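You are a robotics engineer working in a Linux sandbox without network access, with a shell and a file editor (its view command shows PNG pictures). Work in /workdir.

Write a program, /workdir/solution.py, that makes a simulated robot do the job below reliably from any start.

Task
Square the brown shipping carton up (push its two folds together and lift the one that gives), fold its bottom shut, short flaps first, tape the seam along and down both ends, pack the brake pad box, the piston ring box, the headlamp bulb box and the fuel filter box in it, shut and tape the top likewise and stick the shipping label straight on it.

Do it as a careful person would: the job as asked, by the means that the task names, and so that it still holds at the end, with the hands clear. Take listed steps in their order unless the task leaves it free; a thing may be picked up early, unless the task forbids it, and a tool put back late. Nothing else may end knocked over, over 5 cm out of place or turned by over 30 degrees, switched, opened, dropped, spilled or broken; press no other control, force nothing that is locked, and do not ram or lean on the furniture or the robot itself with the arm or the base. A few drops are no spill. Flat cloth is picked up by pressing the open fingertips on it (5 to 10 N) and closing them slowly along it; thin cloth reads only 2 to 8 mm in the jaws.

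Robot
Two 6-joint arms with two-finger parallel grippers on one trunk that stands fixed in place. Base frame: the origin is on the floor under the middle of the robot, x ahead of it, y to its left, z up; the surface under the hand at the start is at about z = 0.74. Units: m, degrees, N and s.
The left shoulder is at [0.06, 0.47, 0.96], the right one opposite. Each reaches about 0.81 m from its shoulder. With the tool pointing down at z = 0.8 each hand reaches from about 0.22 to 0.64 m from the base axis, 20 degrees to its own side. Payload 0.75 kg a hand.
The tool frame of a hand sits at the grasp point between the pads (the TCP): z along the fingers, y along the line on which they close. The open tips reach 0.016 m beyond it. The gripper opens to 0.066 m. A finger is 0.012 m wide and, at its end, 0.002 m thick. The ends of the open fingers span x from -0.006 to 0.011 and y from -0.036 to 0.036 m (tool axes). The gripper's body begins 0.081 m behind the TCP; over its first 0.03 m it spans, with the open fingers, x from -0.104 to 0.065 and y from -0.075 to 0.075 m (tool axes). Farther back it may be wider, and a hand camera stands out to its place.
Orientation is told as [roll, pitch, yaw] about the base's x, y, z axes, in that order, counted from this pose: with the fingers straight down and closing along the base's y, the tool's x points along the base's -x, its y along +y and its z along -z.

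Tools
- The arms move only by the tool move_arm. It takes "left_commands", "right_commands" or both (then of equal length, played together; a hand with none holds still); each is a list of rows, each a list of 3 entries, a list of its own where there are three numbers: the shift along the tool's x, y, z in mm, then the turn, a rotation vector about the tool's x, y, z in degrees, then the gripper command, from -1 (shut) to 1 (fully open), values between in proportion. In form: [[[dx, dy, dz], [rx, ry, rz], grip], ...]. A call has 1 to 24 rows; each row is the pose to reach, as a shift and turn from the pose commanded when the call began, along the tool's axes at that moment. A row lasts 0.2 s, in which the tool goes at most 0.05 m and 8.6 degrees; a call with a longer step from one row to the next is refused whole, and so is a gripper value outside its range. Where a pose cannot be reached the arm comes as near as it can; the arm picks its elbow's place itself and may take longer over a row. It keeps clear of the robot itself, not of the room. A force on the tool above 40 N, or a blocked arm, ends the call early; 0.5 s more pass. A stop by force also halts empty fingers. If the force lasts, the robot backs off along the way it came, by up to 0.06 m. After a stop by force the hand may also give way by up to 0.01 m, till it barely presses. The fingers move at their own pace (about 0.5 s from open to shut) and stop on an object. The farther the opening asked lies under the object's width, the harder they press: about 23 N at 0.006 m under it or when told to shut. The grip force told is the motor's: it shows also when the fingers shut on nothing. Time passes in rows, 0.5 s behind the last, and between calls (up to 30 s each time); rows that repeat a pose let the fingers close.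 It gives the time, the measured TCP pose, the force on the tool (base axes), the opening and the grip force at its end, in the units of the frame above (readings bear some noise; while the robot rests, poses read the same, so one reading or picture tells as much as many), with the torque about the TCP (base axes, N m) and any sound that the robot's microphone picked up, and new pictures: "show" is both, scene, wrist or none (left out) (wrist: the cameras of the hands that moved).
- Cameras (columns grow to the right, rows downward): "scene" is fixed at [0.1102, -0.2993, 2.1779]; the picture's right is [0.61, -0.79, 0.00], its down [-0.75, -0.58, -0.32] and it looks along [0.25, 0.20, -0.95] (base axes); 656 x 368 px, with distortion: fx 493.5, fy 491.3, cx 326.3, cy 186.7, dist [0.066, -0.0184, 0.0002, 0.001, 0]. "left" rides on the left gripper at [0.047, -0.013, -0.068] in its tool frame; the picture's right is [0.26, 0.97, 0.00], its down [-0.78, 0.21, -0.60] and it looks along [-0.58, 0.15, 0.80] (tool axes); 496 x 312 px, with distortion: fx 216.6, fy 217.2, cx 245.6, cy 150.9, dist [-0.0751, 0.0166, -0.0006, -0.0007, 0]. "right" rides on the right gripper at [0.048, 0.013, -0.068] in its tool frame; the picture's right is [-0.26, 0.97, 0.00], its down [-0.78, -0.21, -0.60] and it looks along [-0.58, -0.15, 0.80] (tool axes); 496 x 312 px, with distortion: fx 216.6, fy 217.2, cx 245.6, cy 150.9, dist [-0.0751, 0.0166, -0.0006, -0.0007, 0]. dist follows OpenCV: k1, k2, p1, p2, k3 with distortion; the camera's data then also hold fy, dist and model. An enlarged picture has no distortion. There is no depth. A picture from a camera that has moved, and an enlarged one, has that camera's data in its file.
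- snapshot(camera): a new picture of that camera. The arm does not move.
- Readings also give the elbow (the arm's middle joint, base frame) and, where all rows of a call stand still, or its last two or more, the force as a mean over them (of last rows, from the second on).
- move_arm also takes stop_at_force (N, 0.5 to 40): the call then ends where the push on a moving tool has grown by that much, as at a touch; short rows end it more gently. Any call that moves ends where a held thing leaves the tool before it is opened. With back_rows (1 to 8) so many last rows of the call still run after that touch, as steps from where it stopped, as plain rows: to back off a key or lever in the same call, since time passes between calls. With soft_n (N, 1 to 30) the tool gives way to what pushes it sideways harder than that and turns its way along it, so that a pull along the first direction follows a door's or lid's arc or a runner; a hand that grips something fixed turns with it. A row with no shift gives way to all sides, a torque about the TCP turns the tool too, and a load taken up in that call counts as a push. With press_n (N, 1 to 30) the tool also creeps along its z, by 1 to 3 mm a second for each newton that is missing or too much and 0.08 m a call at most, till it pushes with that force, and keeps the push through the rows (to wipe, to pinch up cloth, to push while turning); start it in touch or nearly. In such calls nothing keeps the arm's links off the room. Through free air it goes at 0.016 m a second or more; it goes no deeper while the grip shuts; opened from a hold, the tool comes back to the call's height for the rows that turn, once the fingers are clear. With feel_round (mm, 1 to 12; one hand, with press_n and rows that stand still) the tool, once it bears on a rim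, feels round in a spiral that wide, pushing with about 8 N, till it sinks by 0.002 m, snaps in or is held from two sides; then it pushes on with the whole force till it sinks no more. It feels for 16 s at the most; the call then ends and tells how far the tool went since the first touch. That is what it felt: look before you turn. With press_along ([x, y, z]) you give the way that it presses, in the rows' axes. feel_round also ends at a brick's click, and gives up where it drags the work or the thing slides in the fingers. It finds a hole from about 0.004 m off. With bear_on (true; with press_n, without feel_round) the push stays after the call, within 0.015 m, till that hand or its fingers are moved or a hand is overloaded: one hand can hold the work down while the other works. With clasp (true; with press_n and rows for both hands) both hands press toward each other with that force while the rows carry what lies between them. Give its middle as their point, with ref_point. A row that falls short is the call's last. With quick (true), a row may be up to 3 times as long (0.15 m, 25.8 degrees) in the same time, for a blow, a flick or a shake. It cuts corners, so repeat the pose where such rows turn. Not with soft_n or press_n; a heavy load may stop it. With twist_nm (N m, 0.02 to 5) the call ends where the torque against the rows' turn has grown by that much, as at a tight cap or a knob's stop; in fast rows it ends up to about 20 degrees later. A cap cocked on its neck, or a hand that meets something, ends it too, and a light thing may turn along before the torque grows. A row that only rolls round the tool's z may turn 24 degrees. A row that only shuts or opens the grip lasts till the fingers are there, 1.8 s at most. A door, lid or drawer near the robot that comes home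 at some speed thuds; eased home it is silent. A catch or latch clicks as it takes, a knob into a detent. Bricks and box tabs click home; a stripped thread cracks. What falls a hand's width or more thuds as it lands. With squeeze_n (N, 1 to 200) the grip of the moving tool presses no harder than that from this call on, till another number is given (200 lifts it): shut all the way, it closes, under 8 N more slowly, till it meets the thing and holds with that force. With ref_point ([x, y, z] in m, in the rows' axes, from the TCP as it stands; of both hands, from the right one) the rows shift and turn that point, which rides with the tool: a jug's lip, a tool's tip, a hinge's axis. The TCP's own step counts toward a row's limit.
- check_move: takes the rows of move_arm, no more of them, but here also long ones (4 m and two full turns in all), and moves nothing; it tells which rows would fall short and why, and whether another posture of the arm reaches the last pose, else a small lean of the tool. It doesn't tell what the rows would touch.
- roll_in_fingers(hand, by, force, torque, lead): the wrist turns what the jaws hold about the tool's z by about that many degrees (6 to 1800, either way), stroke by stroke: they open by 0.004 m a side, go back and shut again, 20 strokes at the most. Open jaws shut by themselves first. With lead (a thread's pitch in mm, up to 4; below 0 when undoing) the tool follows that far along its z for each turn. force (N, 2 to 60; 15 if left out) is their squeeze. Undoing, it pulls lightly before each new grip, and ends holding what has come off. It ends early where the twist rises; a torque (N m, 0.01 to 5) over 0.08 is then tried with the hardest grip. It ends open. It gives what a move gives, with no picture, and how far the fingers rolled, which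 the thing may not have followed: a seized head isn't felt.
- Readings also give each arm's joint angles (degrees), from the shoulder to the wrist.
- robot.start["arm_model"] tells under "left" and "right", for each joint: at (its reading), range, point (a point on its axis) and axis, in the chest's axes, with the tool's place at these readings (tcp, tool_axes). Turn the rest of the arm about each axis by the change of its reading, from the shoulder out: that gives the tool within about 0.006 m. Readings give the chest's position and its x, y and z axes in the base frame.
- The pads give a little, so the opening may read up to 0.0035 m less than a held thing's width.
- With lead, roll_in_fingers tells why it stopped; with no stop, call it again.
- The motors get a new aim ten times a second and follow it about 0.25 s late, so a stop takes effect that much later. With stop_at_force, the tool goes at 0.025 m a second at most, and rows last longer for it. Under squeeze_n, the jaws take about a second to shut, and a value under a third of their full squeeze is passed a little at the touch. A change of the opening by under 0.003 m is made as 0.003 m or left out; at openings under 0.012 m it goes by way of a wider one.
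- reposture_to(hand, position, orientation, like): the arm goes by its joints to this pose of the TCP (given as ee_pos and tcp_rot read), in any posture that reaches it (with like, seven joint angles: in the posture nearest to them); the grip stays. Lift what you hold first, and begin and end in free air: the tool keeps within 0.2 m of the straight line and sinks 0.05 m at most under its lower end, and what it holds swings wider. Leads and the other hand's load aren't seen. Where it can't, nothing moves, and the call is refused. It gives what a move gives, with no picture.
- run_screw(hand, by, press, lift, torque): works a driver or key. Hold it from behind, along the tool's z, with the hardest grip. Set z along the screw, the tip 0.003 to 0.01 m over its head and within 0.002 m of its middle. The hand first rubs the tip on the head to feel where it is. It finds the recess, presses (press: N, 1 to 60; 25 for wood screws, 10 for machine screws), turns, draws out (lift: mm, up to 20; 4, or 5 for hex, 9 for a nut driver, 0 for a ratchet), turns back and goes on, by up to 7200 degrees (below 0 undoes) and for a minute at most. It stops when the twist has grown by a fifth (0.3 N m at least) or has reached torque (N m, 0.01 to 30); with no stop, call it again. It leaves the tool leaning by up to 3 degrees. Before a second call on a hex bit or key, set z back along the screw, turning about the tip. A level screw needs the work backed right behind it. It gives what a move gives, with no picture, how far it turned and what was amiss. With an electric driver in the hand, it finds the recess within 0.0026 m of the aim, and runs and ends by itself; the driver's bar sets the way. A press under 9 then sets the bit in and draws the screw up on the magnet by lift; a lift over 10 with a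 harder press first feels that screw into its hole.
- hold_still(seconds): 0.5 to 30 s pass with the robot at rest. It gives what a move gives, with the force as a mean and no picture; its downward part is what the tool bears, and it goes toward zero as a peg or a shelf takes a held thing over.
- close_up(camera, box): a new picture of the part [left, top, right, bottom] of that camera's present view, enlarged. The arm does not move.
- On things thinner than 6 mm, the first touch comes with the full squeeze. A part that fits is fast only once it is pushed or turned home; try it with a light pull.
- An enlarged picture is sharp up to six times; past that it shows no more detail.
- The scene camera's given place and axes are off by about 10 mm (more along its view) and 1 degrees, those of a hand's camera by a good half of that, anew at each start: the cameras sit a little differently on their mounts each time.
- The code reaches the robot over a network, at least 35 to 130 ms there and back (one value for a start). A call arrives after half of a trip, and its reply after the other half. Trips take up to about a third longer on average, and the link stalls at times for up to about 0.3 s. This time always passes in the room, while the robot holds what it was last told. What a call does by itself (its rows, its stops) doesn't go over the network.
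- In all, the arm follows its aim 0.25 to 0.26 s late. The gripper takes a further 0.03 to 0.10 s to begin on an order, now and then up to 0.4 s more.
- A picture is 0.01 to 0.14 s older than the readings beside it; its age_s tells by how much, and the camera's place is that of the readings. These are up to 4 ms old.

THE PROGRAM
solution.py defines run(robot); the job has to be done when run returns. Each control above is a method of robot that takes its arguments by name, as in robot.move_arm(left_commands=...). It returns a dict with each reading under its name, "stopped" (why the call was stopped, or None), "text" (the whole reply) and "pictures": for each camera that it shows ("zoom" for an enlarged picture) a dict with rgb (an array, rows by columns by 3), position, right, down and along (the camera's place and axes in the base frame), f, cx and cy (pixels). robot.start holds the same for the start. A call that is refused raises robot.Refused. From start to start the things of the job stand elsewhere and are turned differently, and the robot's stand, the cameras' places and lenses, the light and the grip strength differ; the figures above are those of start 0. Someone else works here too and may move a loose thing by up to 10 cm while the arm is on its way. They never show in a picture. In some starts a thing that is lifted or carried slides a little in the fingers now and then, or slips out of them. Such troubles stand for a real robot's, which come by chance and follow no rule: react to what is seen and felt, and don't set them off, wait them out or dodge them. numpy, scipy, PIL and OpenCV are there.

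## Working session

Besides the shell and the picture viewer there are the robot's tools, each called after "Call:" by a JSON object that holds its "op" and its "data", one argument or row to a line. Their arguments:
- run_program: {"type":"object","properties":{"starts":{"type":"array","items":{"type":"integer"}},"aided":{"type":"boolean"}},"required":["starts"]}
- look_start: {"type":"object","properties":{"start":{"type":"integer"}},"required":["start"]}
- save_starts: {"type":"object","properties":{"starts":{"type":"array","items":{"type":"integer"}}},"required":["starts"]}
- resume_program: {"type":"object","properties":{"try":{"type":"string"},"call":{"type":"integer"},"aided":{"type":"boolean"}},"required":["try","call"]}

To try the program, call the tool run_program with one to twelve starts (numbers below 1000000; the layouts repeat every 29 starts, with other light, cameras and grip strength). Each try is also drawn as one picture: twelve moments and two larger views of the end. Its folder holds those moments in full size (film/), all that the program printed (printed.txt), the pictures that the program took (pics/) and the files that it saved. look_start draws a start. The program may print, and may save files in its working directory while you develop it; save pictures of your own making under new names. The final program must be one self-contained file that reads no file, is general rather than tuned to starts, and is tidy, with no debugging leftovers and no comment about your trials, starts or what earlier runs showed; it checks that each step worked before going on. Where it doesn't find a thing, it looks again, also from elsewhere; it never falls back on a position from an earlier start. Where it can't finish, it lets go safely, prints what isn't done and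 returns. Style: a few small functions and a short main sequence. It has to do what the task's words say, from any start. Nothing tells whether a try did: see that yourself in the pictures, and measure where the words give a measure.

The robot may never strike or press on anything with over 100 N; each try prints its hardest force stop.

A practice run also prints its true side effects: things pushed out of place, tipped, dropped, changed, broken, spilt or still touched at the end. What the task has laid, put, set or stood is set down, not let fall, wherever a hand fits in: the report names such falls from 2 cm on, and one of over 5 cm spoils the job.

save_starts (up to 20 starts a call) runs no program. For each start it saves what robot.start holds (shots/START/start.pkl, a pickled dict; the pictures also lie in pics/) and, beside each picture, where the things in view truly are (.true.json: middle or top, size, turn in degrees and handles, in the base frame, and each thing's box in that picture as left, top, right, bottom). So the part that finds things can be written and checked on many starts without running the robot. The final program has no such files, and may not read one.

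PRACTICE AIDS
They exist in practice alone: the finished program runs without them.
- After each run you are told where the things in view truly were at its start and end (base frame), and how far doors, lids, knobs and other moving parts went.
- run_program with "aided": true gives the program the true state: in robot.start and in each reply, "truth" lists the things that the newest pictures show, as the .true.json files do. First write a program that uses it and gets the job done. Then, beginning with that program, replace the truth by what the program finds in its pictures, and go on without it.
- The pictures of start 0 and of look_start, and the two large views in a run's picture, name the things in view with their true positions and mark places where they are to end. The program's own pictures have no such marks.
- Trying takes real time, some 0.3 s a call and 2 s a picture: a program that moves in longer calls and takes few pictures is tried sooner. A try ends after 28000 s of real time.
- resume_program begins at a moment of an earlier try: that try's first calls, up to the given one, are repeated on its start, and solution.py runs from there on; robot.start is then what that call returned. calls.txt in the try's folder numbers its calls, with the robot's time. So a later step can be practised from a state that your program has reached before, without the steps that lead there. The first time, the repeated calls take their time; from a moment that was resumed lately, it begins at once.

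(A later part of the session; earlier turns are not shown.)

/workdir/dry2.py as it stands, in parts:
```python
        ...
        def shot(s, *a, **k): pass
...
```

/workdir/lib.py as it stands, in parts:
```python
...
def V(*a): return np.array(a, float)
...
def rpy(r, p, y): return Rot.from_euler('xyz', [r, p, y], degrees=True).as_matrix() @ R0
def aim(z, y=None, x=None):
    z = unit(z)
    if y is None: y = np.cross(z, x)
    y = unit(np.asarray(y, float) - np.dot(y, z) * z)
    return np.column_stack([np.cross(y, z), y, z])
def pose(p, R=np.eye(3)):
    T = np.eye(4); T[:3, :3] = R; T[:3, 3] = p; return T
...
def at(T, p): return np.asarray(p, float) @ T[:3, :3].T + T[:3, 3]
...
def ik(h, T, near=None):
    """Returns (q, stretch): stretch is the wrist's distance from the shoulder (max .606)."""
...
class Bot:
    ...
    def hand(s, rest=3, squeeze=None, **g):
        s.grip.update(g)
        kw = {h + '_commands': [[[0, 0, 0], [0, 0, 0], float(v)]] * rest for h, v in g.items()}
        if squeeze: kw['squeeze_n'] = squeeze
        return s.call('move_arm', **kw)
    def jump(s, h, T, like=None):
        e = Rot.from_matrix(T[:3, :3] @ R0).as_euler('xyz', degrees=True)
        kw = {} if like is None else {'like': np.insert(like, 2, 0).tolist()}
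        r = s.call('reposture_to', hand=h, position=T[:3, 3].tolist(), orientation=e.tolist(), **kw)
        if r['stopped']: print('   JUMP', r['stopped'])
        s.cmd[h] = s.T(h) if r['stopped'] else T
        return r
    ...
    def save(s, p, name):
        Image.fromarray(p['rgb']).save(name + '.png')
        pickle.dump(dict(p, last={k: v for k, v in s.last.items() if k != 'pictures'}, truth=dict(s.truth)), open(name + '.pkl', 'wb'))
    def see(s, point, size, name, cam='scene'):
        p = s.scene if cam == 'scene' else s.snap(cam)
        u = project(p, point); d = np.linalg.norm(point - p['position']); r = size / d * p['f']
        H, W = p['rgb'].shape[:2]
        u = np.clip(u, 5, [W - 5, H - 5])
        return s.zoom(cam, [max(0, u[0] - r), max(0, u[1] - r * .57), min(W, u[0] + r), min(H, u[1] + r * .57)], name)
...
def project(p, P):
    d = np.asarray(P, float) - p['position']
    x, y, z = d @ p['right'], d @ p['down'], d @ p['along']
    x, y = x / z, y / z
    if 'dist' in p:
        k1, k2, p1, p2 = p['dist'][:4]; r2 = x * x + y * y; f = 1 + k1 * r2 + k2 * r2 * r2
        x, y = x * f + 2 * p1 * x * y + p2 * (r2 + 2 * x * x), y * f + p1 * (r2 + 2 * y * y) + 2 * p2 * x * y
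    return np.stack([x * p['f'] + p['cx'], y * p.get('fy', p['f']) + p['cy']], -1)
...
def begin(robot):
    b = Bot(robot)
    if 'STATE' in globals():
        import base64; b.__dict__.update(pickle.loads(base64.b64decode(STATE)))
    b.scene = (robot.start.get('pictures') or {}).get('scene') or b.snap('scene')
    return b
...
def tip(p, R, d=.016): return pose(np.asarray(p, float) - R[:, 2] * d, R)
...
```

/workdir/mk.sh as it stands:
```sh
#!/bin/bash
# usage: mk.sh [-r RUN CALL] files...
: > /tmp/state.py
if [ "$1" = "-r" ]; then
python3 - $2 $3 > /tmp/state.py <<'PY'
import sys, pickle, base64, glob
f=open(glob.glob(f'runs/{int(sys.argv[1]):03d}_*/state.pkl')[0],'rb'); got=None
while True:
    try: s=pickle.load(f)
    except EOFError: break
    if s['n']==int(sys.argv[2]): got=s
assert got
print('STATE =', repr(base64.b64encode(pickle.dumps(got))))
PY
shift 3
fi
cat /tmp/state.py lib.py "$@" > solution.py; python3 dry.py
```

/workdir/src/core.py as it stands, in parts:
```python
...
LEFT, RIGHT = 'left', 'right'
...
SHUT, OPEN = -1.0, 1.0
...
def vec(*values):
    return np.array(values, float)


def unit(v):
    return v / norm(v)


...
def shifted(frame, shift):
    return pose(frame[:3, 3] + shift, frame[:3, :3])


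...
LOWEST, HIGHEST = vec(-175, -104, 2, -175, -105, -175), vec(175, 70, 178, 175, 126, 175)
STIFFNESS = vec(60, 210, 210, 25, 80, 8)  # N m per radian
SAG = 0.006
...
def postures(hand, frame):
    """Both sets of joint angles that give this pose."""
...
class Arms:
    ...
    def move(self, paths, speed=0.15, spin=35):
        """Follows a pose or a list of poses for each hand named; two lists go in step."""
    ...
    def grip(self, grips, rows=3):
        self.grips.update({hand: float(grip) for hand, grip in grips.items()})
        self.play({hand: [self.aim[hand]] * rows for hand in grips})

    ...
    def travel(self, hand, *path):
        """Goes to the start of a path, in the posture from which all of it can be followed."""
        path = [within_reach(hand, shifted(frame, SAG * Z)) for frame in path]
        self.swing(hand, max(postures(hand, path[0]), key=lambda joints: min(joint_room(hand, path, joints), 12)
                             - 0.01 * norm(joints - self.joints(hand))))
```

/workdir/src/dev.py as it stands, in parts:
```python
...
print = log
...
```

```bash
cd /workdir; cut -c1-200 runs/052_start0/log.txt
```

```text
== 0 survey call 1 t=0.0
== 1 square_up call 5 t=3.3
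7 look (0.470,0.040,0.747) az 90 sh 2 lying tilt 0.0 fl [0 0 0 0]
  9  L [265 106 500] F[-1 -1  1] g0 R [-486   -8  277] F[0 0 0] g30 (0.470,0.040,0.747) az 90 sh 2 lying tilt 0.0 fl [0 0 0 0]
  16 reached L [219  -1   1] F[3 6 2] g0 R [-208   -1   12] F[-3  5  2] g30 (0.470,0.040,0.747) az 90 sh 2 lying tilt 0.0 fl [0 0 0 0]
  18  L [219   0  -6] F[ 4  8 10] g0 R [-208    0    9] F[-3  5  3] g30 (0.470,0.040,0.747) az 90 sh 2 lying tilt 0.0 fl [0 0 0 0]
   NOTE 19 stopped in row 12 (left hand): the arm was blocked (hand on something outside); the commanded pose is now the measured one
  20  L [207   2  -6] F[-2 -2  2] g0 R [-193    1   13] F[-1 -2 -1] g31 (0.477,0.042,0.747) az 90 sh 2 lying tilt 0.0 fl [0 0 0 0]
Trying again to square the carton up: stopped in row 12 (left hand): the arm was blocked (hand on something outside); the commanded pose is now the measured one
24 look (0.496,0.043,0.747) az 85 sh 2 lying tilt 0.0 fl [0 0 0 0]
  26  L [193   3 105] F[-1 -5 -2] g0 R [-272  -84  326] F[ 1 -7  0] g30 (0.496,0.043,0.747) az 85 sh 2 lying tilt 0.0 fl [0 0 0 0]
  33 reached L [219   0   0] F[2 8 1] g0 R [-208    0   13] F[-2  6  2] g30 (0.496,0.044,0.747) az 85 sh 2 lying tilt 0.0 fl [0 0 0 0]
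  35  L [219   1  -6] F[ 2 10  9] g0 R [-209    1    9] F[-3  5  3] g30 (0.496,0.044,0.747) az 85 sh 2 lying tilt 0.0 fl [0 0 0 0]
   NOTE 36 stopped in row 11 (left hand): the arm was blocked (hand on something outside); the commanded pose is now the measured one
  37  L [206   2  -6] F[-1  3  2] g0 R [-193    6   14] F[-1 -3  0] g30 (0.503,0.047,0.747) az 86 sh 2 lying tilt 0.0 fl [0 0 0 0]
Trying again to square the carton up: stopped in row 11 (left hand): the arm was blocked (hand on something outside); the commanded pose is now the measured one
41 look (0.505,0.048,0.747) az 86 sh 2 lying tilt 0.0 fl [0 0 0 0]
  43  L [196 -31 111] F[ 0 -5 -2] g0 R [-275  -75  330] F[ 2 -4  0] g30 (0.505,0.048,0.747) az 86 sh 2 lying tilt 0.0 fl [0 0 0 0]
  49 reached L [219   1   0] F[2 7 1] g0 R [-208    0   12] F[-3  5  1] g30 (0.505,0.048,0.747) az 86 sh 2 lying tilt 0.0 fl [0 0 0 0]
  51  L [219   3  -6] F[ 3 11  8] g0 R [-208    0   10] F[-3  5  2] g30 (0.505,0.048,0.747) az 86 sh 2 lying tilt 0.0 fl [0 0 0 0]
   NOTE 52 stopped in row 12 (left hand): the arm was blocked (hand on something outside); the commanded pose is now the measured one
  53  L [206   3  -6] F[ 0 -2  1] g0 R [-193    5   14] F[ 1 -3 -1] g30 (0.513,0.048,0.747) az 86 sh 2 lying tilt 0.0 fl [0 0 0 0]
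Trying again to square the carton up: stopped in row 12 (left hand): the arm was blocked (hand on something outside); the commanded pose is now the measured one
57 look (0.526,0.049,0.747) az 82 sh 2 lying tilt 0.0 fl [0 0 0 0]
Traceback (most recent call last):
  File "solution.py", line 658, in run
    try: step(job)
         ~~~~^^^^^
  File "solution.py", line 447, in square_up
    until(lambda: abs(job.look().shear - 90) < 7, lambda: open_out(job), 'square the carton up')
    ~~~~~^^^^^^^^^^^^^^^^^^^^^^^^^^^^^^^^^^^^^^^^^^^^^^^^^^^^^^^^^^^^^^^^^^^^^^^^^^^^^^^^^^^^^^^
  File "solution.py", line 389, in until
    raise Trouble(f'could not {what}')
<run_path>.Trouble: could not square the carton up

== end call 57 t 46.0
```

```bash
cd /workdir && cut -c1-150 runs/014_start0/log.txt | grep -v PLAN | head -20; grep -l "blocked" runs/*/log.txt | head -20
```

```text
1 jump [ 0.3 -0.6 -6.8] [0.699 1.201 0.093] [ 5.2 -2.9  1.6] [ 30.5  -1.9 105.2   0.   78.1  30.5]
2 y [-1.9  1.2 -7.8] [ 0.701  0.599 -0.204] [-3.5  6.  -2.8] [52.  23.  71.   0.1 87.  51.7]
3 back [ 0.9 -0.4 -8.8] [0.699 1.101 0.093] [ 5.  -3.3  1.5] [ 30.4  -1.7 105.4   0.   77.7  30.4]
4 y [-2.9  2.9 -6.3] [ 0.701  0.599 -0.204] [-4.   5.6 -2. ] [51.9 22.6 71.4  0.1 87.  51.7]
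5 back [ 0.2  0.4 -5.9] [0.699 1.101 0.093] [ 5.7 -3.8  1.7] [ 30.4  -2.1 105.2   0.   78.3  30.4]
6 y [-1.6  1.  -6.3] [ 0.701  0.599 -0.204] [-5.3  6.9 -2. ] [52.  23.1 70.6  0.1 87.3 51.7]
7 back [-0.8 -0.6 -5.3] [0.699 1.101 0.093] [ 5.7 -2.4  2.1] [ 30.6  -2.1 105.1   0.   78.4  30.6]
8 jump [-0.7 -0.7 -5.9] [ 0.6    0.9   -0.005] [ 4.1 -2.6  1.4] [ 30.6  -2.2 105.4   0.   78.   30.5]
9 rot [-2.8 -1.4 -3.2] [ 0.554  0.508 -0.235] [0.  0.1 2.1] [ 32.6  -1.1 117.5  21.3  15.6 -65.7]
10 back [-2.7  1.9 -5.1] [ 0.703  0.496 -0.603] [-4.3  2.7 -2.6] [ 30.5  -3.  106.1  -0.3  77.8  30. ]
11 rot [-3.2 -1.6 -3.1] [ 0.749  0.333 -0.818] [2.6 0.  2.6] [ 32.5  -1.1 117.6  22.6  15.6 -67.6]
12 back [-1.7  1.9 -4.9] [ 0.602  0.798 -0.304] [-5.2  3.  -3. ] [ 30.3  -2.8 105.8  -0.1  78.   30. ]
13 rot [-1.6  0.2 -3.5] [ 0.761  0.662 -0.35 ] [ 0.2 -0.5  2.8] [ 32.2  -0.9 117.3  22.4  16.1 -67.1]
14 back [-2.9  0.9 -4.5] [ 0.702  0.396 -0.602] [-5.1  1.4 -2.2] [ 30.7  -3.  106.1  -0.4  77.7  30.2]
15 jump [-2.8  1.4 -4.8] [ 0.601  0.699 -0.204] [-4.5  2.1 -2.4] [ 30.5  -3.  106.1  -0.1  77.8  30.3]
16 y rest [-1.2  2.3 -8.2] [ 0.901  0.599 -0.105] [-5.7  6.5 -2.4] [51.9 23.1 70.9  0.  87.1 51.7]
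17 back [-1.5 -1.5 -6.6] [0.899 1.301 0.09 ] [ 4.8 -3.5  1.5] [ 30.8  -2.  105.2  -0.1  78.4  30.8]
18 y rest [-1.8  2.9 -6.3] [ 0.901  0.699 -0.105] [-5.1  6.1 -3. ] [51.9 22.8 71.   0.  87.3 51.7]
19 back [-0.1 -0.9 -7.1] [0.898 1.302 0.19 ] [ 4.9 -3.1  0.3] [ 30.6  -1.8 105.1  -0.1  78.3  30.7]
20 y rest [-3.7  2.6 -6.6] [ 0.901  0.699 -0.105] [-5.1  6.4 -2.4] [52.1 22.6 71.3  0.  87.2 51.9]
runs/008_start0/log.txt
runs/052_start0/log.txt
```

```bash
cd /workdir && cut -c1-170 runs/013_start0/log.txt | grep -v PLAN | head -20; grep -h "blocked" runs/008*/log.txt runs/*/printed.txt | head -5 | cut -c1-200
```

```text
30 left off L [0.457 0.176 0.745] [ 6.  -1.8 -5.1] R [ 0.472 -0.075  0.92 ] [ 5.2  1.7 10.4] bbf=0 btf=0 bw=88 fbf=1 ftf=0 lbf=0 ltf=0 lw=92 rbf=0 rtf=-0 rw=92
31 ready L [0.385 0.212 0.863] [ 3.8 -1.  -3.5] R [ 0.472 -0.075  0.92 ] [ 5.6  1.3 10.2] bbf=0 btf=0 bw=88 fbf=1 ftf=0 lbf=0 ltf=0 lw=92 rbf=0 rtf=-0 rw=92
[0.42  0.166 0.85 ]
32 in 45 L [0.367 0.122 0.825] [-4.7  5.9  4.9] R [ 0.472 -0.076  0.92 ] [ 4.3  0.6 11.7] bbf=0 btf=0 bw=89 fbf=1 ftf=0 lbf=37 ltf=0 lw=91 rbf=0 rtf=-0 rw=91
33 out L [0.374 0.187 0.832] [-1.4 -0.1 -4.3] R [ 0.472 -0.076  0.92 ] [ 3.2  0.3 10.3] bbf=0 btf=0 bw=89 fbf=1 ftf=0 lbf=16 ltf=0 lw=91 rbf=0 rtf=-0 rw=91
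34 in 90 L [0.376 0.114 0.825] [-4.6  5.5  4.9] R [ 0.472 -0.076  0.92 ] [ 2.6 -0.8 10.1] bbf=0 btf=0 bw=89 fbf=1 ftf=0 lbf=48 ltf=0 lw=91 rbf=0 rtf=-0 rw=91
35 out L [0.349 0.178 0.823] [-0.6 -0.8 -4.3] R [ 0.472 -0.077  0.92 ] [ 2.1 -0.4  9.7] bbf=0 btf=0 bw=89 fbf=1 ftf=0 lbf=22 ltf=0 lw=91 rbf=0 rtf=-0 rw=91
36 in 105 L [0.345 0.099 0.814] [-2.7  2.6  4.5] R [ 0.472 -0.077  0.92 ] [ 3.5 -0.8 10. ] bbf=0 btf=0 bw=89 fbf=1 ftf=0 lbf=23 ltf=0 lw=91 rbf=0 rtf=-0 rw=91
38 out L [0.318 0.175 0.809] [-1.7  0.1 -3.5] R [ 0.472 -0.077  0.92 ] [ 2.9 -0.7 10.4] bbf=0 btf=0 bw=89 fbf=1 ftf=0 lbf=22 ltf=0 lw=91 rbf=0 rtf=-0 rw=91
39 in 105 L [0.306 0.092 0.797] [-0.9  1.5  3.7] R [ 0.472 -0.077  0.92 ] [ 3.  -0.3 10.4] bbf=0 btf=0 bw=89 fbf=1 ftf=0 lbf=22 ltf=0 lw=91 rbf=0 rtf=-0 rw=91
42 out L [0.285 0.176 0.796] [-1.7  0.6 -3.7] R [ 0.471 -0.077  0.92 ] [ 1.  -1.2  9.8] bbf=0 btf=0 bw=89 fbf=0 ftf=0 lbf=22 ltf=0 lw=91 rbf=0 rtf=-0 rw=91
43 in L [0.267 0.139 0.789] [ 2.3 -0.3  1.7] R [ 0.471 -0.077  0.92 ] [ 1.9 -0.4 10.1] bbf=0 btf=0 bw=89 fbf=0 ftf=0 lbf=22 ltf=0 lw=91 rbf=0 rtf=-0 rw=91
44 right off L [0.266 0.139 0.789] [ 1.2 -1.8  1.8] R [ 0.472 -0.108  0.918] [8.4 2.5 5. ] bbf=0 btf=0 bw=100 fbf=-1 ftf=0 lbf=22 ltf=0 lw=80 rbf=0 rtf=-0 rw=80
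45 right off L [0.266 0.14  0.789] [ 2.3 -0.4  2.6] R [ 0.462 -0.133  0.935] [ 5.9  3.2 -3.1] bbf=0 btf=0 bw=108 fbf=-5 ftf=0 lbf=22 ltf=0 lw=72 rbf=0 rtf=-0 rw=72
46 out L [0.256 0.186 0.786] [-2.1  1.  -4.2] R [ 0.462 -0.134  0.936] [ 5.3  2.6 -2.3] bbf=0 btf=0 bw=108 fbf=-5 ftf=0 lbf=22 ltf=0 lw=72 rbf=0 rtf=-0 rw=72
   NOTE 11 stops so far: 1 | stopped in row 1 (left hand): the arm was blocked (hand on something outside); the commanded pose is now the measured one
```

```bash
cd /workdir && for r in 012 011 010; do echo $r; cut -c1-150 runs/${r}_start0/log.txt | grep -v PLAN | head -19; done | head -50; grep -l "left wall" runs/00[0-9]*/log.txt
```

```text
012
4 pushed L [0.459 0.21  0.745] [-6.1  4.3  2.4] R [ 0.465 -0.207  0.858] [-3.9 -1.6  0.4] 2.0 [0.468, 0.039, 0.75] [0.475, -0.201, 0.75]
12 at L [0.468 0.22  0.746] [-4.8  1.3  0.2] R [ 0.467 -0.213  0.751] [-1.4 -0.6 -1.4] 2.0 [0.468, 0.039, 0.75] [0.475, -0.201, 0.75]
13 at L [0.468 0.219 0.743] [-4.4  2.5  3. ] R [ 0.467 -0.212  0.751] [-0.5 -1.4  0.2] 2.0 [0.468, 0.039, 0.75] [0.475, -0.201, 0.75]
14 in L [0.473 0.211 0.741] [-4.9  7.2  4.4] R [ 0.47  -0.203  0.752] [-6.2 -7.9  2.1] 2.0 [0.472, 0.039, 0.75] [0.479, -0.2, 0.75]
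15 in L [0.476 0.21  0.741] [-3.  11.5 10.3] R [ 0.472 -0.203  0.752] [ -5.3 -12.9   4.2] 2.0 [0.475, 0.039, 0.75] [0.481, -0.2, 0.749]
16 in L [0.478 0.21  0.741] [-3.3 16.4 11.2] R [ 0.474 -0.203  0.752] [ -3.6 -16.6   5.9] 2.0 [0.477, 0.04, 0.75] [0.482, -0.2, 0.749]
17 in L [0.482 0.21  0.741] [ 0.4 19.4 13.5] R [ 0.475 -0.203  0.751] [ -2.3 -20.4   5.9] 2.0 [0.479, 0.04, 0.75] [0.484, -0.2, 0.749]
18 lift L [0.482 0.209 0.741] [ 1.  20.  12.6] R [ 0.473 -0.201  0.768] [  4.1 -18.2  -3.3] 7.5 [0.478, 0.041, 0.767] [0.482, -0.199, 0.766]
19 15 L [0.482 0.205 0.742] [-5.5 19.8 16.2] R [ 0.465 -0.204  0.773] [ 4.1 -8.1 -1.9] 9.0 [0.475, 0.038, 0.771] [0.473, -0.202, 0.771]
20 25 L [0.482 0.198 0.742] [-5.5 16.5 14.6] R [ 0.465 -0.209  0.798] [ 6.2 -6.5 -2.9] 10.5 [0.475, 0.033, 0.784] [0.472, -0.207, 0.795]
21 35 L [0.482 0.19  0.742] [-5.4 16.1 15. ] R [ 0.469 -0.21   0.824] [ 6.6 -6.5 -3.9] 18.0 [0.476, 0.032, 0.806] [0.475, -0.207, 0.82]
22 45 L [0.481 0.177 0.742] [-4.5 14.4 14.1] R [ 0.467 -0.202  0.848] [ 2.3 -6.7 -1.8] 36.2 [0.475, 0.04, 0.845] [0.474, -0.2, 0.843]
24 55 L [0.482 0.168 0.742] [ 0.6 11.1  8.5] R [ 0.472 -0.195  0.869] [-0.9 -7.4 -1.6] 45.3 [0.477, 0.048, 0.865] [0.479, -0.192, 0.864]
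25 65 L [0.484 0.165 0.742] [ 0.8 13.  11.2] R [ 0.475 -0.177  0.887] [-1.1 -8.6  2.4] 54.5 [0.479, 0.066, 0.883] [0.481, -0.174, 0.881]
26 75 L [0.485 0.164 0.742] [1.7 8.7 9.9] R [ 0.475 -0.142  0.907] [-2.2 -7.7  6.7] 68.8 [0.479, 0.101, 0.903] [0.481, -0.139, 0.902]
27 85 L [0.484 0.163 0.742] [1.6 7.7 8.4] R [ 0.474 -0.108  0.918] [-2.5 -6.4  8.2] 81.5 [0.479, 0.136, 0.914] [0.481, -0.104, 0.911]
28 95 L [0.484 0.163 0.742] [1.7 8.2 9.4] R [ 0.473 -0.075  0.92 ] [-2.8 -4.1  8.3] 92.9 [0.478, 0.169, 0.916] [0.48, -0.071, 0.913]
30 off L [0.484 0.163 0.742] [2.6 8.7 8.8] R [ 0.473 -0.12   0.915] [ 4.8 -0.4  8.6] 77.3 [0.479, 0.124, 0.911] [0.48, -0.116, 0.909]
31 off L [0.484 0.162 0.742] [3.6 6.8 8.5] R [ 0.464 -0.218  0.951] [ 6.6  2.2 -1.8] 25.5 [0.477, 0.009, 0.817] [0.473, -0.231, 0.817]
011
(array([ 16.571,  38.727, 101.164,  46.873,  41.043, 160.121]), np.float64(0.4290325694213983)) (array([ 22.759,  40.814,  96.57 ,  46.079,  39.8  , 1
4 pushed L [0.459 0.21  0.745] [-5.5  4.6  2.9] R [ 0.464 -0.206  0.858] [-4.4 -1.7  1.2] 2.0 [0.469, 0.039, 0.75] [0.476, -0.201, 0.75]
12 at L [0.469 0.22  0.746] [-3.3  1.   0.6] R [ 0.469 -0.212  0.752] [-2.5 -1.9  0.6] 2.0 [0.469, 0.039, 0.75] [0.476, -0.201, 0.75]
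13 at L [0.47  0.219 0.743] [-4.4  2.2  1.4] R [ 0.47  -0.211  0.752] [-2.5 -1.1  2.3] 2.0 [0.469, 0.039, 0.75] [0.476, -0.201, 0.75]
14 in L [0.473 0.21  0.742] [-5.6  6.8  3.9] R [ 0.472 -0.204  0.752] [-5.3 -6.9  3.9] 2.0 [0.472, 0.039, 0.75] [0.478, -0.201, 0.749]
15 in L [0.476 0.21  0.741] [-5.2 11.8 10.1] R [ 0.474 -0.203  0.752] [ -5.3 -12.4   5.6] 2.0 [0.473, 0.039, 0.75] [0.48, -0.201, 0.749]
16 in L [0.479 0.209 0.741] [-3.8 16.3  9.9] R [ 0.475 -0.203  0.751] [ -3.  -16.3   7.5] 2.0 [0.476, 0.039, 0.75] [0.482, -0.201, 0.749]
17 in L [0.481 0.209 0.741] [-1.  20.8 13.1] R [ 0.478 -0.203  0.75 ] [ -0.6 -18.5   0.8] 2.4 [0.479, 0.04, 0.752] [0.484, -0.2, 0.748]
18 lift L [0.481 0.209 0.741] [-0.2 20.8 13.8] R [ 0.474 -0.201  0.768] [  5.1 -16.6  -4.4] 8.1 [0.477, 0.041, 0.769] [0.481, -0.199, 0.765]
21
010
6 at L [0.469 0.26  0.742] [-9.8  6.9 18.3] R [ 0.468 -0.174  0.747] [-5.2 -2.4  2.2] 2.0 [0.47, 0.075, 0.75] [0.47, -0.165, 0.75]
7 in L [0.474 0.257 0.742] [-18.3  16.9  21.1] R [ 0.472 -0.16   0.747] [-6.6 -6.1  3.1] 2.0 [0.471, 0.083, 0.75] [0.476, -0.157, 0.751]
8 clasp 15 L [0.491 0.255 0.743] [-5.2 17.  12.1] R [ 0.478 -0.16   0.746] [-13.2 -18.2  13. ] 2.0 [0.486, 0.083, 0.751] [0.483, -0.157, 0.751]
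   NOTE 9 stops so far: 1, the hardest at 40 N | stopped in row 4 (right hand): the force on the tool passed its limit at 40 N (the readings are from 
9 clasp 30 L [0.499 0.255 0.743] [ 2.9 -0.5  2.6] R [ 0.485 -0.16   0.746] [ 3.8 -0.3  3.5] 2.0 [0.493, 0.083, 0.75] [0.49, -0.157, 0.751]
   NOTE 10 stops so far: 1, the hardest at 40 N
10 lift L [0.518 0.258 0.744] [-9.  24.3  4. ] R [ 0.514 -0.159  0.764] [-10.4 -24.9   1.8] 2.1 [0.516, 0.085, 0.757] [0.52, -0.154, 0.767]
   NOTE 11 stops so far: 1, the hardest at 40 N
11 down L [0.509 0.257 0.743] [7.1 5.8 3.8] R [ 0.507 -0.16   0.747] [ 8.2 -5.9  7.2] 2.1 [0.514, 0.085, 0.75] [0.513, -0.155, 0.751]
   NOTE 12 stops so far: 1, the hardest at 40 N
12 out L [0.497 0.256 0.743] [ 8.3 -3.7  0. ] R [ 0.493 -0.163  0.747] [9.6 4.3 1.7] 2.0 [0.509, 0.082, 0.75] [0.503, -0.158, 0.75]
   NOTE 15 stops so far: 1, the hardest at 40 N
   NOTE 16 stops so far: 1, the hardest at 40 N
   NOTE 17 stops so far: 1, the hardest at 40 N
17 at L [0.509 0.266 0.742] [-2.8  3.2  1.7] R [ 0.509 -0.17   0.748] [-4.1 -3.   1.9] 2.0 [0.509, 0.082, 0.75] [0.503, -0.158, 0.75]
   NOTE 18 stops so far: 1, the hardest at 40 N
18 in L [0.517 0.254 0.743] [-7.2  6.7  3.4] R [ 0.515 -0.161  0.747] [-2.7 -5.7  1.1] 2.0 [0.514, 0.082, 0.751] [0.51, -0.158, 0.752]
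   NOTE 19 stops so far: 1, the hardest at 40 N
```

```bash
cd /workdir && cat > e21.py <<'E'
def run(robot):
    b = begin(robot); b.hand(left=-1,right=-1)
    b.move(left=shifted(b.cmd['left'],V(-.05,.25,.05)))
    p=V(.42,.06,.88); d=unit(p-b.scene['position']); z=unit(np.cross(d,X)); z*=np.sign(z[1])
    for k,R in enumerate((aim(z,y=d),aim(z,x=d))):
        T=tip(p,R); b.jump('right',T,like=ik('right',T)[0]); b.see(p-z*.05,.15,f'a{k}')
E
./mk.sh e21.py
```

```text
 dry done
```

Call:
{"op": "run_program", "data": {
  "starts": [0],
  "aided": true
}}

```text
start 0: the program crashed; ended at 4 s after 3 calls; force stops 0; side effects: none; picture: runs/053_start0/film.png
truly, at the start (base frame, m): brake pad box middle [0.385, -0.308, 0.764], turned -11.0 degrees; brown shipping carton inside top [0.425, 0.125, 0.828], turned -90.0 degrees; piston ring box middle [0.372, -0.407, 0.76], turned -4.0 degrees; headlamp bulb box middle [0.534, -0.327, 0.769], turned -6.0 degrees; fuel filter box middle [0.521, -0.426, 0.768], turned -9.0 degrees; shipping label middle [0.555, 0.522, 0.824], turned -90.0 degrees; brown shipping carton left bottom flap middle [0.38, 0.16, 0.749], turned to 0.0 degrees (shut 90.0, open 0.0); brown shipping carton front bottom flap middle [0.376, 0.125, 0.742], turned to 0.0 degrees (shut 90.0, open 0.0); brown shipping carton left wall middle [0.47, 0.16, 0.749], turned to 2.0 degrees (shut 90.0, open 0.0); brown shipping carton back bottom flap middle [0.376, -0.045, 0.752], turned to 0.0 degrees (shut 90.0, open 0.0); brown shipping carton back wall middle [0.47, -0.045, 0.752], turned to 178.0 degrees (shut 90.0, open 0.0); brown shipping carton left top flap middle [0.56, 0.16, 0.749], turned to 0.0 degrees (shut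 90.0, open 0.0); brown shipping carton front top flap middle [0.564, 0.125, 0.742], turned to 0.0 degrees (shut 90.0, open 0.0); brown shipping carton back top flap middle [0.564, -0.045, 0.752], turned to 0.0 degrees (shut 90.0, open 0.0); spares board middle [0.463, -0.368, 0.75], turned -97.0 degrees; red tape gun middle [0.494, 0.375, 0.778], turned 0.0 degrees
truly, at the end (base frame, m): brake pad box middle [0.385, -0.308, 0.764], turned -11.0 degrees; brown shipping carton inside top [0.425, 0.125, 0.828], turned -90.0 degrees; piston ring box middle [0.372, -0.407, 0.76], turned -4.0 degrees; headlamp bulb box middle [0.534, -0.327, 0.769], turned -6.0 degrees; fuel filter box middle [0.521, -0.426, 0.768], turned -9.0 degrees; shipping label middle [0.555, 0.522, 0.824], turned -90.0 degrees; brown shipping carton back bottom flap middle [0.376, -0.045, 0.752], turned to 0.0 degrees (shut 90.0, open 0.0); brown shipping carton back wall middle [0.47, -0.045, 0.752], turned to 178.0 degrees (shut 90.0, open 0.0); red tape gun middle [0.494, 0.375, 0.778], turned 0.0 degrees; brown shipping carton back top flap middle [0.564, -0.045, 0.752], turned to 0.0 degrees (shut 90.0, open 0.0); brown shipping carton left bottom flap middle [0.38, 0.16, 0.749], turned to 0.0 degrees (shut 90.0, open 0.0); tape board middle [0.495, 0.44, 0.75], turned -90.0 degrees; spares board middle [0.463, -0.368, 0.75], turned -97.0 degrees; brown shipping carton front bottom flap middle [0.376, 0.125, 0.742], turned to 0.0 degrees (shut 90.0, open 0.0); brown shipping carton left wall middle [0.47, 0.16, 0.749], turned to 2.0 degrees (shut 90.0, open 0.0); label feeder middle [0.581, 0.522, 0.786], turned -90.0 degrees
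truly, parts that move: brown shipping carton left bottom flap turns from 90 (shut) to 0 (open) degrees: 0 at the start, 0 to 0 on the way, 0 at the end; brown shipping carton front bottom flap turns from 90 (shut) to 0 (open) degrees: 0 at the start, 0 to 0 on the way, 0 at the end; brown shipping carton left wall turns from 90 (shut) to 0 (open) degrees: 2 at the start, 2 to 2 on the way, 2 at the end; brown shipping carton back bottom flap turns from 90 (shut) to 0 (open) degrees: 0 at the start, 0 to 0 on the way, 0 at the end; brown shipping carton back wall turns from 90 (shut) to 0 (open) degrees: 178 at the start, 178 to 178 on the way, 178 at the end; brown shipping carton left top flap turns from 90 (shut) to 0 (open) degrees: 0 at the start, 0 to 0 on the way, 0 at the end; brown shipping carton front top flap turns from 90 (shut) to 0 (open) degrees: 0 at the start, 0 to 0 on the way, 0 at the end; brown shipping carton back top flap turns from 90 (shut) to 0 (open) degrees: 0 at the start, 0 to 0 on the way, 0 at the end
Traceback (most recent call last):
  File "solution.py", line 259, in run
    T=tip(p,R); b.jump('right',T,like=ik('right',T)[0]); b.see(p-z*.05,.15,f'a{k}')
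                ~~~~~~^^^^^^^^^^^^^^^^^^^^^^^^^^^^^^^^^
  File "solution.py", line 144, in jump
    r = s.call('reposture_to', hand=h, position=T[:3, 3].tolist(), orientation=e.tolist(), **kw)
  File "solution.py", line 83, in call
    return s.note(getattr(s.robot, name)(**kw))
                  ~~~~~~~~~~~~~~~~~~~~~~^^^^^^
Refused: it found no way there; nothing moved
```

```bash
cd /workdir && python3 - <<'E'
from lib import *
out=[]
for k in (0,1):
    p=pickle.load(open(f'runs/053_start0/a{k}.pkl','rb')); l=p['last']; T=pose(l['right_ee_pos'],rpy(*l['right_tcp_rot']))@pose(V(0,0,.016))
    s=np.arange(-.17,.05,.0004); t=np.arange(-.12,.12,.0004); S,U=np.meshgrid(s,t)
    P=at(T,np.stack([U*(k==0),U*(k==1),S],-1))-V(-.012,.03,0)*0; uv=project(p,P).astype(np.float32)
    im=cv2.remap(p['rgb'],uv[...,0],uv[...,1],cv2.INTER_LINEAR); im=(255*(im/255)**.7).astype(np.uint8)
    im[::25,::3]=(0,255,255); im[::3,::25]=(0,255,255); out.append(im)
Image.fromarray(np.hstack(out)).save('v/m.png')
E
```

```text
Traceback (most recent call last):
  File "<stdin>", line 4, in <module>
FileNotFoundError: [Errno 2] No such file or directory: 'runs/053_start0/a0.pkl'
```

View /workdir/v/m.png

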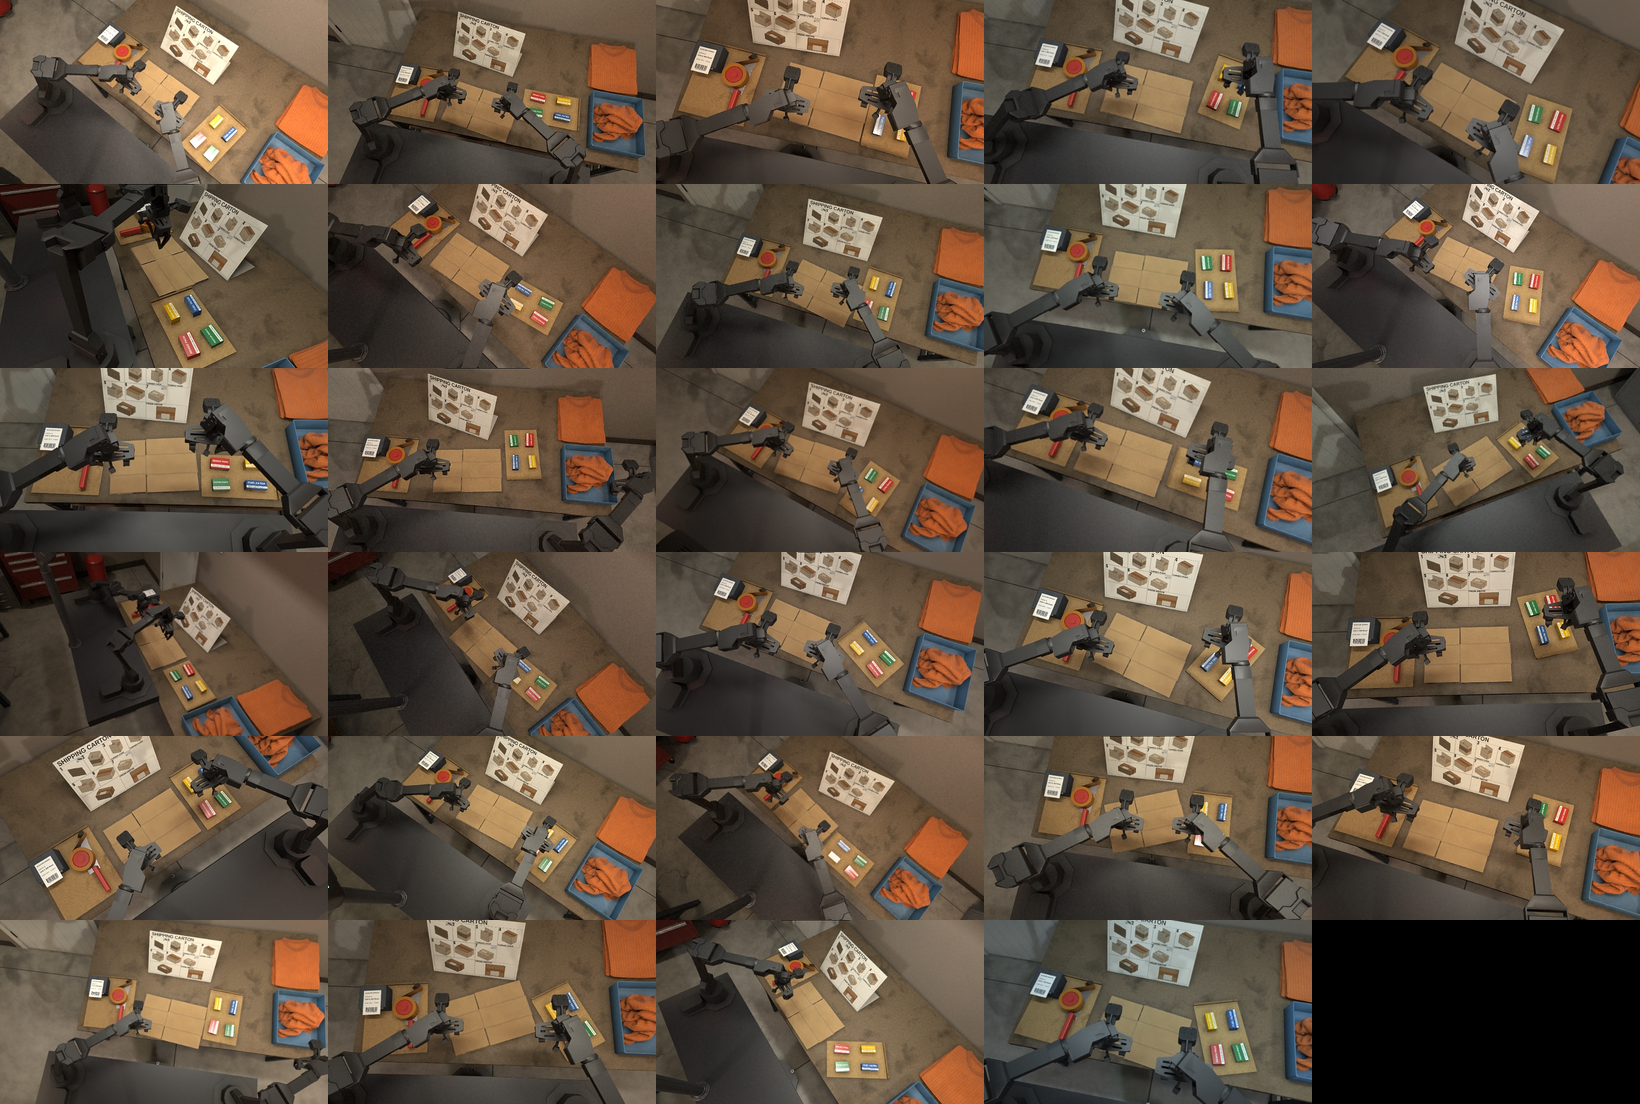

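```bash
cd /workdir && sed -i 's/STIFFNESS = vec(60,/STIFFNESS = vec(80,/' src/core.py && cat > x1.py <<'E'
def fingers(job):
    arms=job.arms; arms.grip({LEFT:SHUT,RIGHT:SHUT}); p=vec(.42,.06,.88); d=unit(p-job.sight.view['position']); z=unit(np.cross(d,X)); z*=np.sign(z[1])
    for k,R in enumerate((np.column_stack([np.cross(d,z),d,z]),np.column_stack([d,np.cross(z,d),z]))):
        arms.travel(RIGHT,pose(p,R)); job.sight.shot(f'f{k}',p-z*.05,.16)
STEPS=(survey,fingers)
E
./b.py -s -x x1.py
```

```text
(no output)
```

Call:
{"op": "run_program", "data": {
  "starts": [0],
  "aided": true
}}

```text
start 0: the program ran to its end; ended at 8 s after 8 calls; force stops 0; side effects: none; picture: runs/054_start0/film.png
truly, at the start (base frame, m): brake pad box middle [0.385, -0.308, 0.764], turned -11.0 degrees; brown shipping carton inside top [0.425, 0.125, 0.828], turned -90.0 degrees; piston ring box middle [0.372, -0.407, 0.76], turned -4.0 degrees; headlamp bulb box middle [0.534, -0.327, 0.769], turned -6.0 degrees; fuel filter box middle [0.521, -0.426, 0.768], turned -9.0 degrees; shipping label middle [0.555, 0.522, 0.824], turned -90.0 degrees; brown shipping carton left bottom flap middle [0.38, 0.16, 0.749], turned to 0.0 degrees (shut 90.0, open 0.0); brown shipping carton front bottom flap middle [0.376, 0.125, 0.742], turned to 0.0 degrees (shut 90.0, open 0.0); brown shipping carton left wall middle [0.47, 0.16, 0.749], turned to 2.0 degrees (shut 90.0, open 0.0); brown shipping carton back bottom flap middle [0.376, -0.045, 0.752], turned to 0.0 degrees (shut 90.0, open 0.0); brown shipping carton back wall middle [0.47, -0.045, 0.752], turned to 178.0 degrees (shut 90.0, open 0.0); brown shipping carton left top flap middle [0.56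, 0.16, 0.749], turned to 0.0 degrees (shut 90.0, open 0.0); brown shipping carton front top flap middle [0.564, 0.125, 0.742], turned to 0.0 degrees (shut 90.0, open 0.0); brown shipping carton back top flap middle [0.564, -0.045, 0.752], turned to 0.0 degrees (shut 90.0, open 0.0); spares board middle [0.463, -0.368, 0.75], turned -97.0 degrees; red tape gun middle [0.494, 0.375, 0.778], turned 0.0 degrees
truly, at the end (base frame, m): brake pad box middle [0.385, -0.308, 0.764], turned -11.0 degrees; brown shipping carton inside top [0.425, 0.125, 0.828], turned -90.0 degrees; headlamp bulb box middle [0.534, -0.327, 0.769], turned -6.0 degrees; fuel filter box middle [0.521, -0.426, 0.768], turned -9.0 degrees; shipping label middle [0.555, 0.522, 0.824], turned -90.0 degrees; brown shipping carton back wall middle [0.47, -0.045, 0.752], turned to 178.0 degrees (shut 90.0, open 0.0); brown shipping carton back bottom flap middle [0.376, -0.045, 0.752], turned to 0.0 degrees (shut 90.0, open 0.0); brown shipping carton back top flap middle [0.564, -0.045, 0.752], turned to 0.0 degrees (shut 90.0, open 0.0); brown shipping carton front bottom flap middle [0.376, 0.125, 0.742], turned to 0.0 degrees (shut 90.0, open 0.0); spares board middle [0.463, -0.368, 0.75], turned -97.0 degrees; brown shipping carton left wall middle [0.47, 0.16, 0.749], turned to 2.0 degrees (shut 90.0, open 0.0); brown shipping carton left bottom flap middle [0.38, 0.16, 0.749], turned to 0.0 degrees (shut 90.0, open 0.0); brown shipping carton front top flap middle [0.564, 0.125, 0.742], turned to 0.0 degrees (shut 90.0, open 0.0); brown shipping carton left top flap middle [0.56, 0.16, 0.749], turned to 0.0 degrees (shut 90.0, open 0.0); carton leaflet middle [0.82, 0.03, 0.873], turned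 -90.0 degrees
truly, parts that move: brown shipping carton left bottom flap turns from 90 (shut) to 0 (open) degrees: 0 at the start, 0 to 0 on the way, 0 at the end; brown shipping carton front bottom flap turns from 90 (shut) to 0 (open) degrees: 0 at the start, 0 to 0 on the way, 0 at the end; brown shipping carton left wall turns from 90 (shut) to 0 (open) degrees: 2 at the start, 2 to 2 on the way, 2 at the end; brown shipping carton back bottom flap turns from 90 (shut) to 0 (open) degrees: 0 at the start, 0 to 0 on the way, 0 at the end; brown shipping carton back wall turns from 90 (shut) to 0 (open) degrees: 178 at the start, 178 to 178 on the way, 178 at the end; brown shipping carton left top flap turns from 90 (shut) to 0 (open) degrees: 0 at the start, 0 to 0 on the way, 0 at the end; brown shipping carton front top flap turns from 90 (shut) to 0 (open) degrees: 0 at the start, 0 to 0 on the way, 0 at the end; brown shipping carton back top flap turns from 90 (shut) to 0 (open) degrees: 0 at the start, 0 to 0 on the way, 0 at the end
```

```bash
cd /workdir && cat runs/054_start0/log.txt; rm v/m.png; python3 - <<'E'
from lib import *
import glob
out=[]
for k in (0,1):
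    d=pickle.load(open(glob.glob(f'runs/054_start0/*_f{k}.pkl')[0],'rb')); p=d['zoom']; l=d['last']; T=pose(l['right_ee_pos'],rpy(*l['right_tcp_rot']))@pose(V(0,0,.016))
    s=np.arange(-.17,.05,.0004); t=np.arange(-.12,.12,.0004); S,U=np.meshgrid(s,t)
    P=at(T,np.stack([U*(k==0),U*(k==1),S],-1)); uv=project(p,P).astype(np.float32)
    im=cv2.remap(p['rgb'],uv[...,0],uv[...,1],cv2.INTER_LINEAR); im=(255*(im/255)**.7).astype(np.uint8)
    im[::25,::3]=(0,255,255); im[::3,::25]=(0,255,255); out.append(im)
Image.fromarray(np.hstack(out)).save('v/m.png')
E
```

```text
== 0 survey call 1 t=0.0
== 1 fingers call 5 t=3.4
   REFUSED 8 reposture_to it found no way there; nothing moved
^^^^^^
              orientation=angles.tolist(), like=np.insert(joints, 2, 0).tolist())
              ^^^^^^^^^^^^^^^^^^^^^^^^^^^^^^^^^^^^^^^^^^^^^^^^^^^^^^^^^^^^^^^^^^^
  File "solution.py", line 200, in call
    self.reading = getattr(self.robot, name)(**arguments)
                   ~~~~~~~~~~~~~~~~~~~~~~~~~^^^^^^^^^^^^^
  File "solution.py", line 553, in f
    try: r = s.note(getattr(s.robot, name)(**k))
                    ~~~~~~~~~~~~~~~~~~~~~~^^^^^
           ~~~~~~~~~~~~^^
Refused: it found no way there; nothing moved

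== end call 8 t 7.7Traceback (most recent call last):
  File "<stdin>", line 5, in <module>
IndexError: list index out of range
```

View /workdir/v/m.png

```text
The path /workdir/v/m.png does not exist. Please provide a valid path.
```

```bash
cd /workdir && tail -4 runs/054_start0/calls.txt | cut -c1-400; tail -2 runs/053_start0/calls.txt | cut -c1-300; python3 - <<'E'
import sys; sys.path.insert(0,'src')
from core import *
p=vec(.42,.06,.886); d=unit(p-vec(0.1102, -0.2993, 2.1779)); z=unit(np.cross(d,X)); z*=np.sign(z[1])
for R in (np.column_stack([np.cross(d,z),d,z]),np.column_stack([d,np.cross(z,d),z])): print(np.round(postures(RIGHT,pose(p,R))))
E
```

```text
4 3.4 s snapshot
5 3.7 s snapshot
6 5.7 s move_arm
7 7.7 s reposture_to
1 1.6 s move_arm
2 4.0 s move_arm
[[ 42.  60.  80. 133.  78. 106.]
 [ 42.  60.  80. -47. -78. -74.]]
[[  42.   60.   80.  133.   78. -164.]
 [  42.   60.   80.  -47.  -78.   16.]]
```

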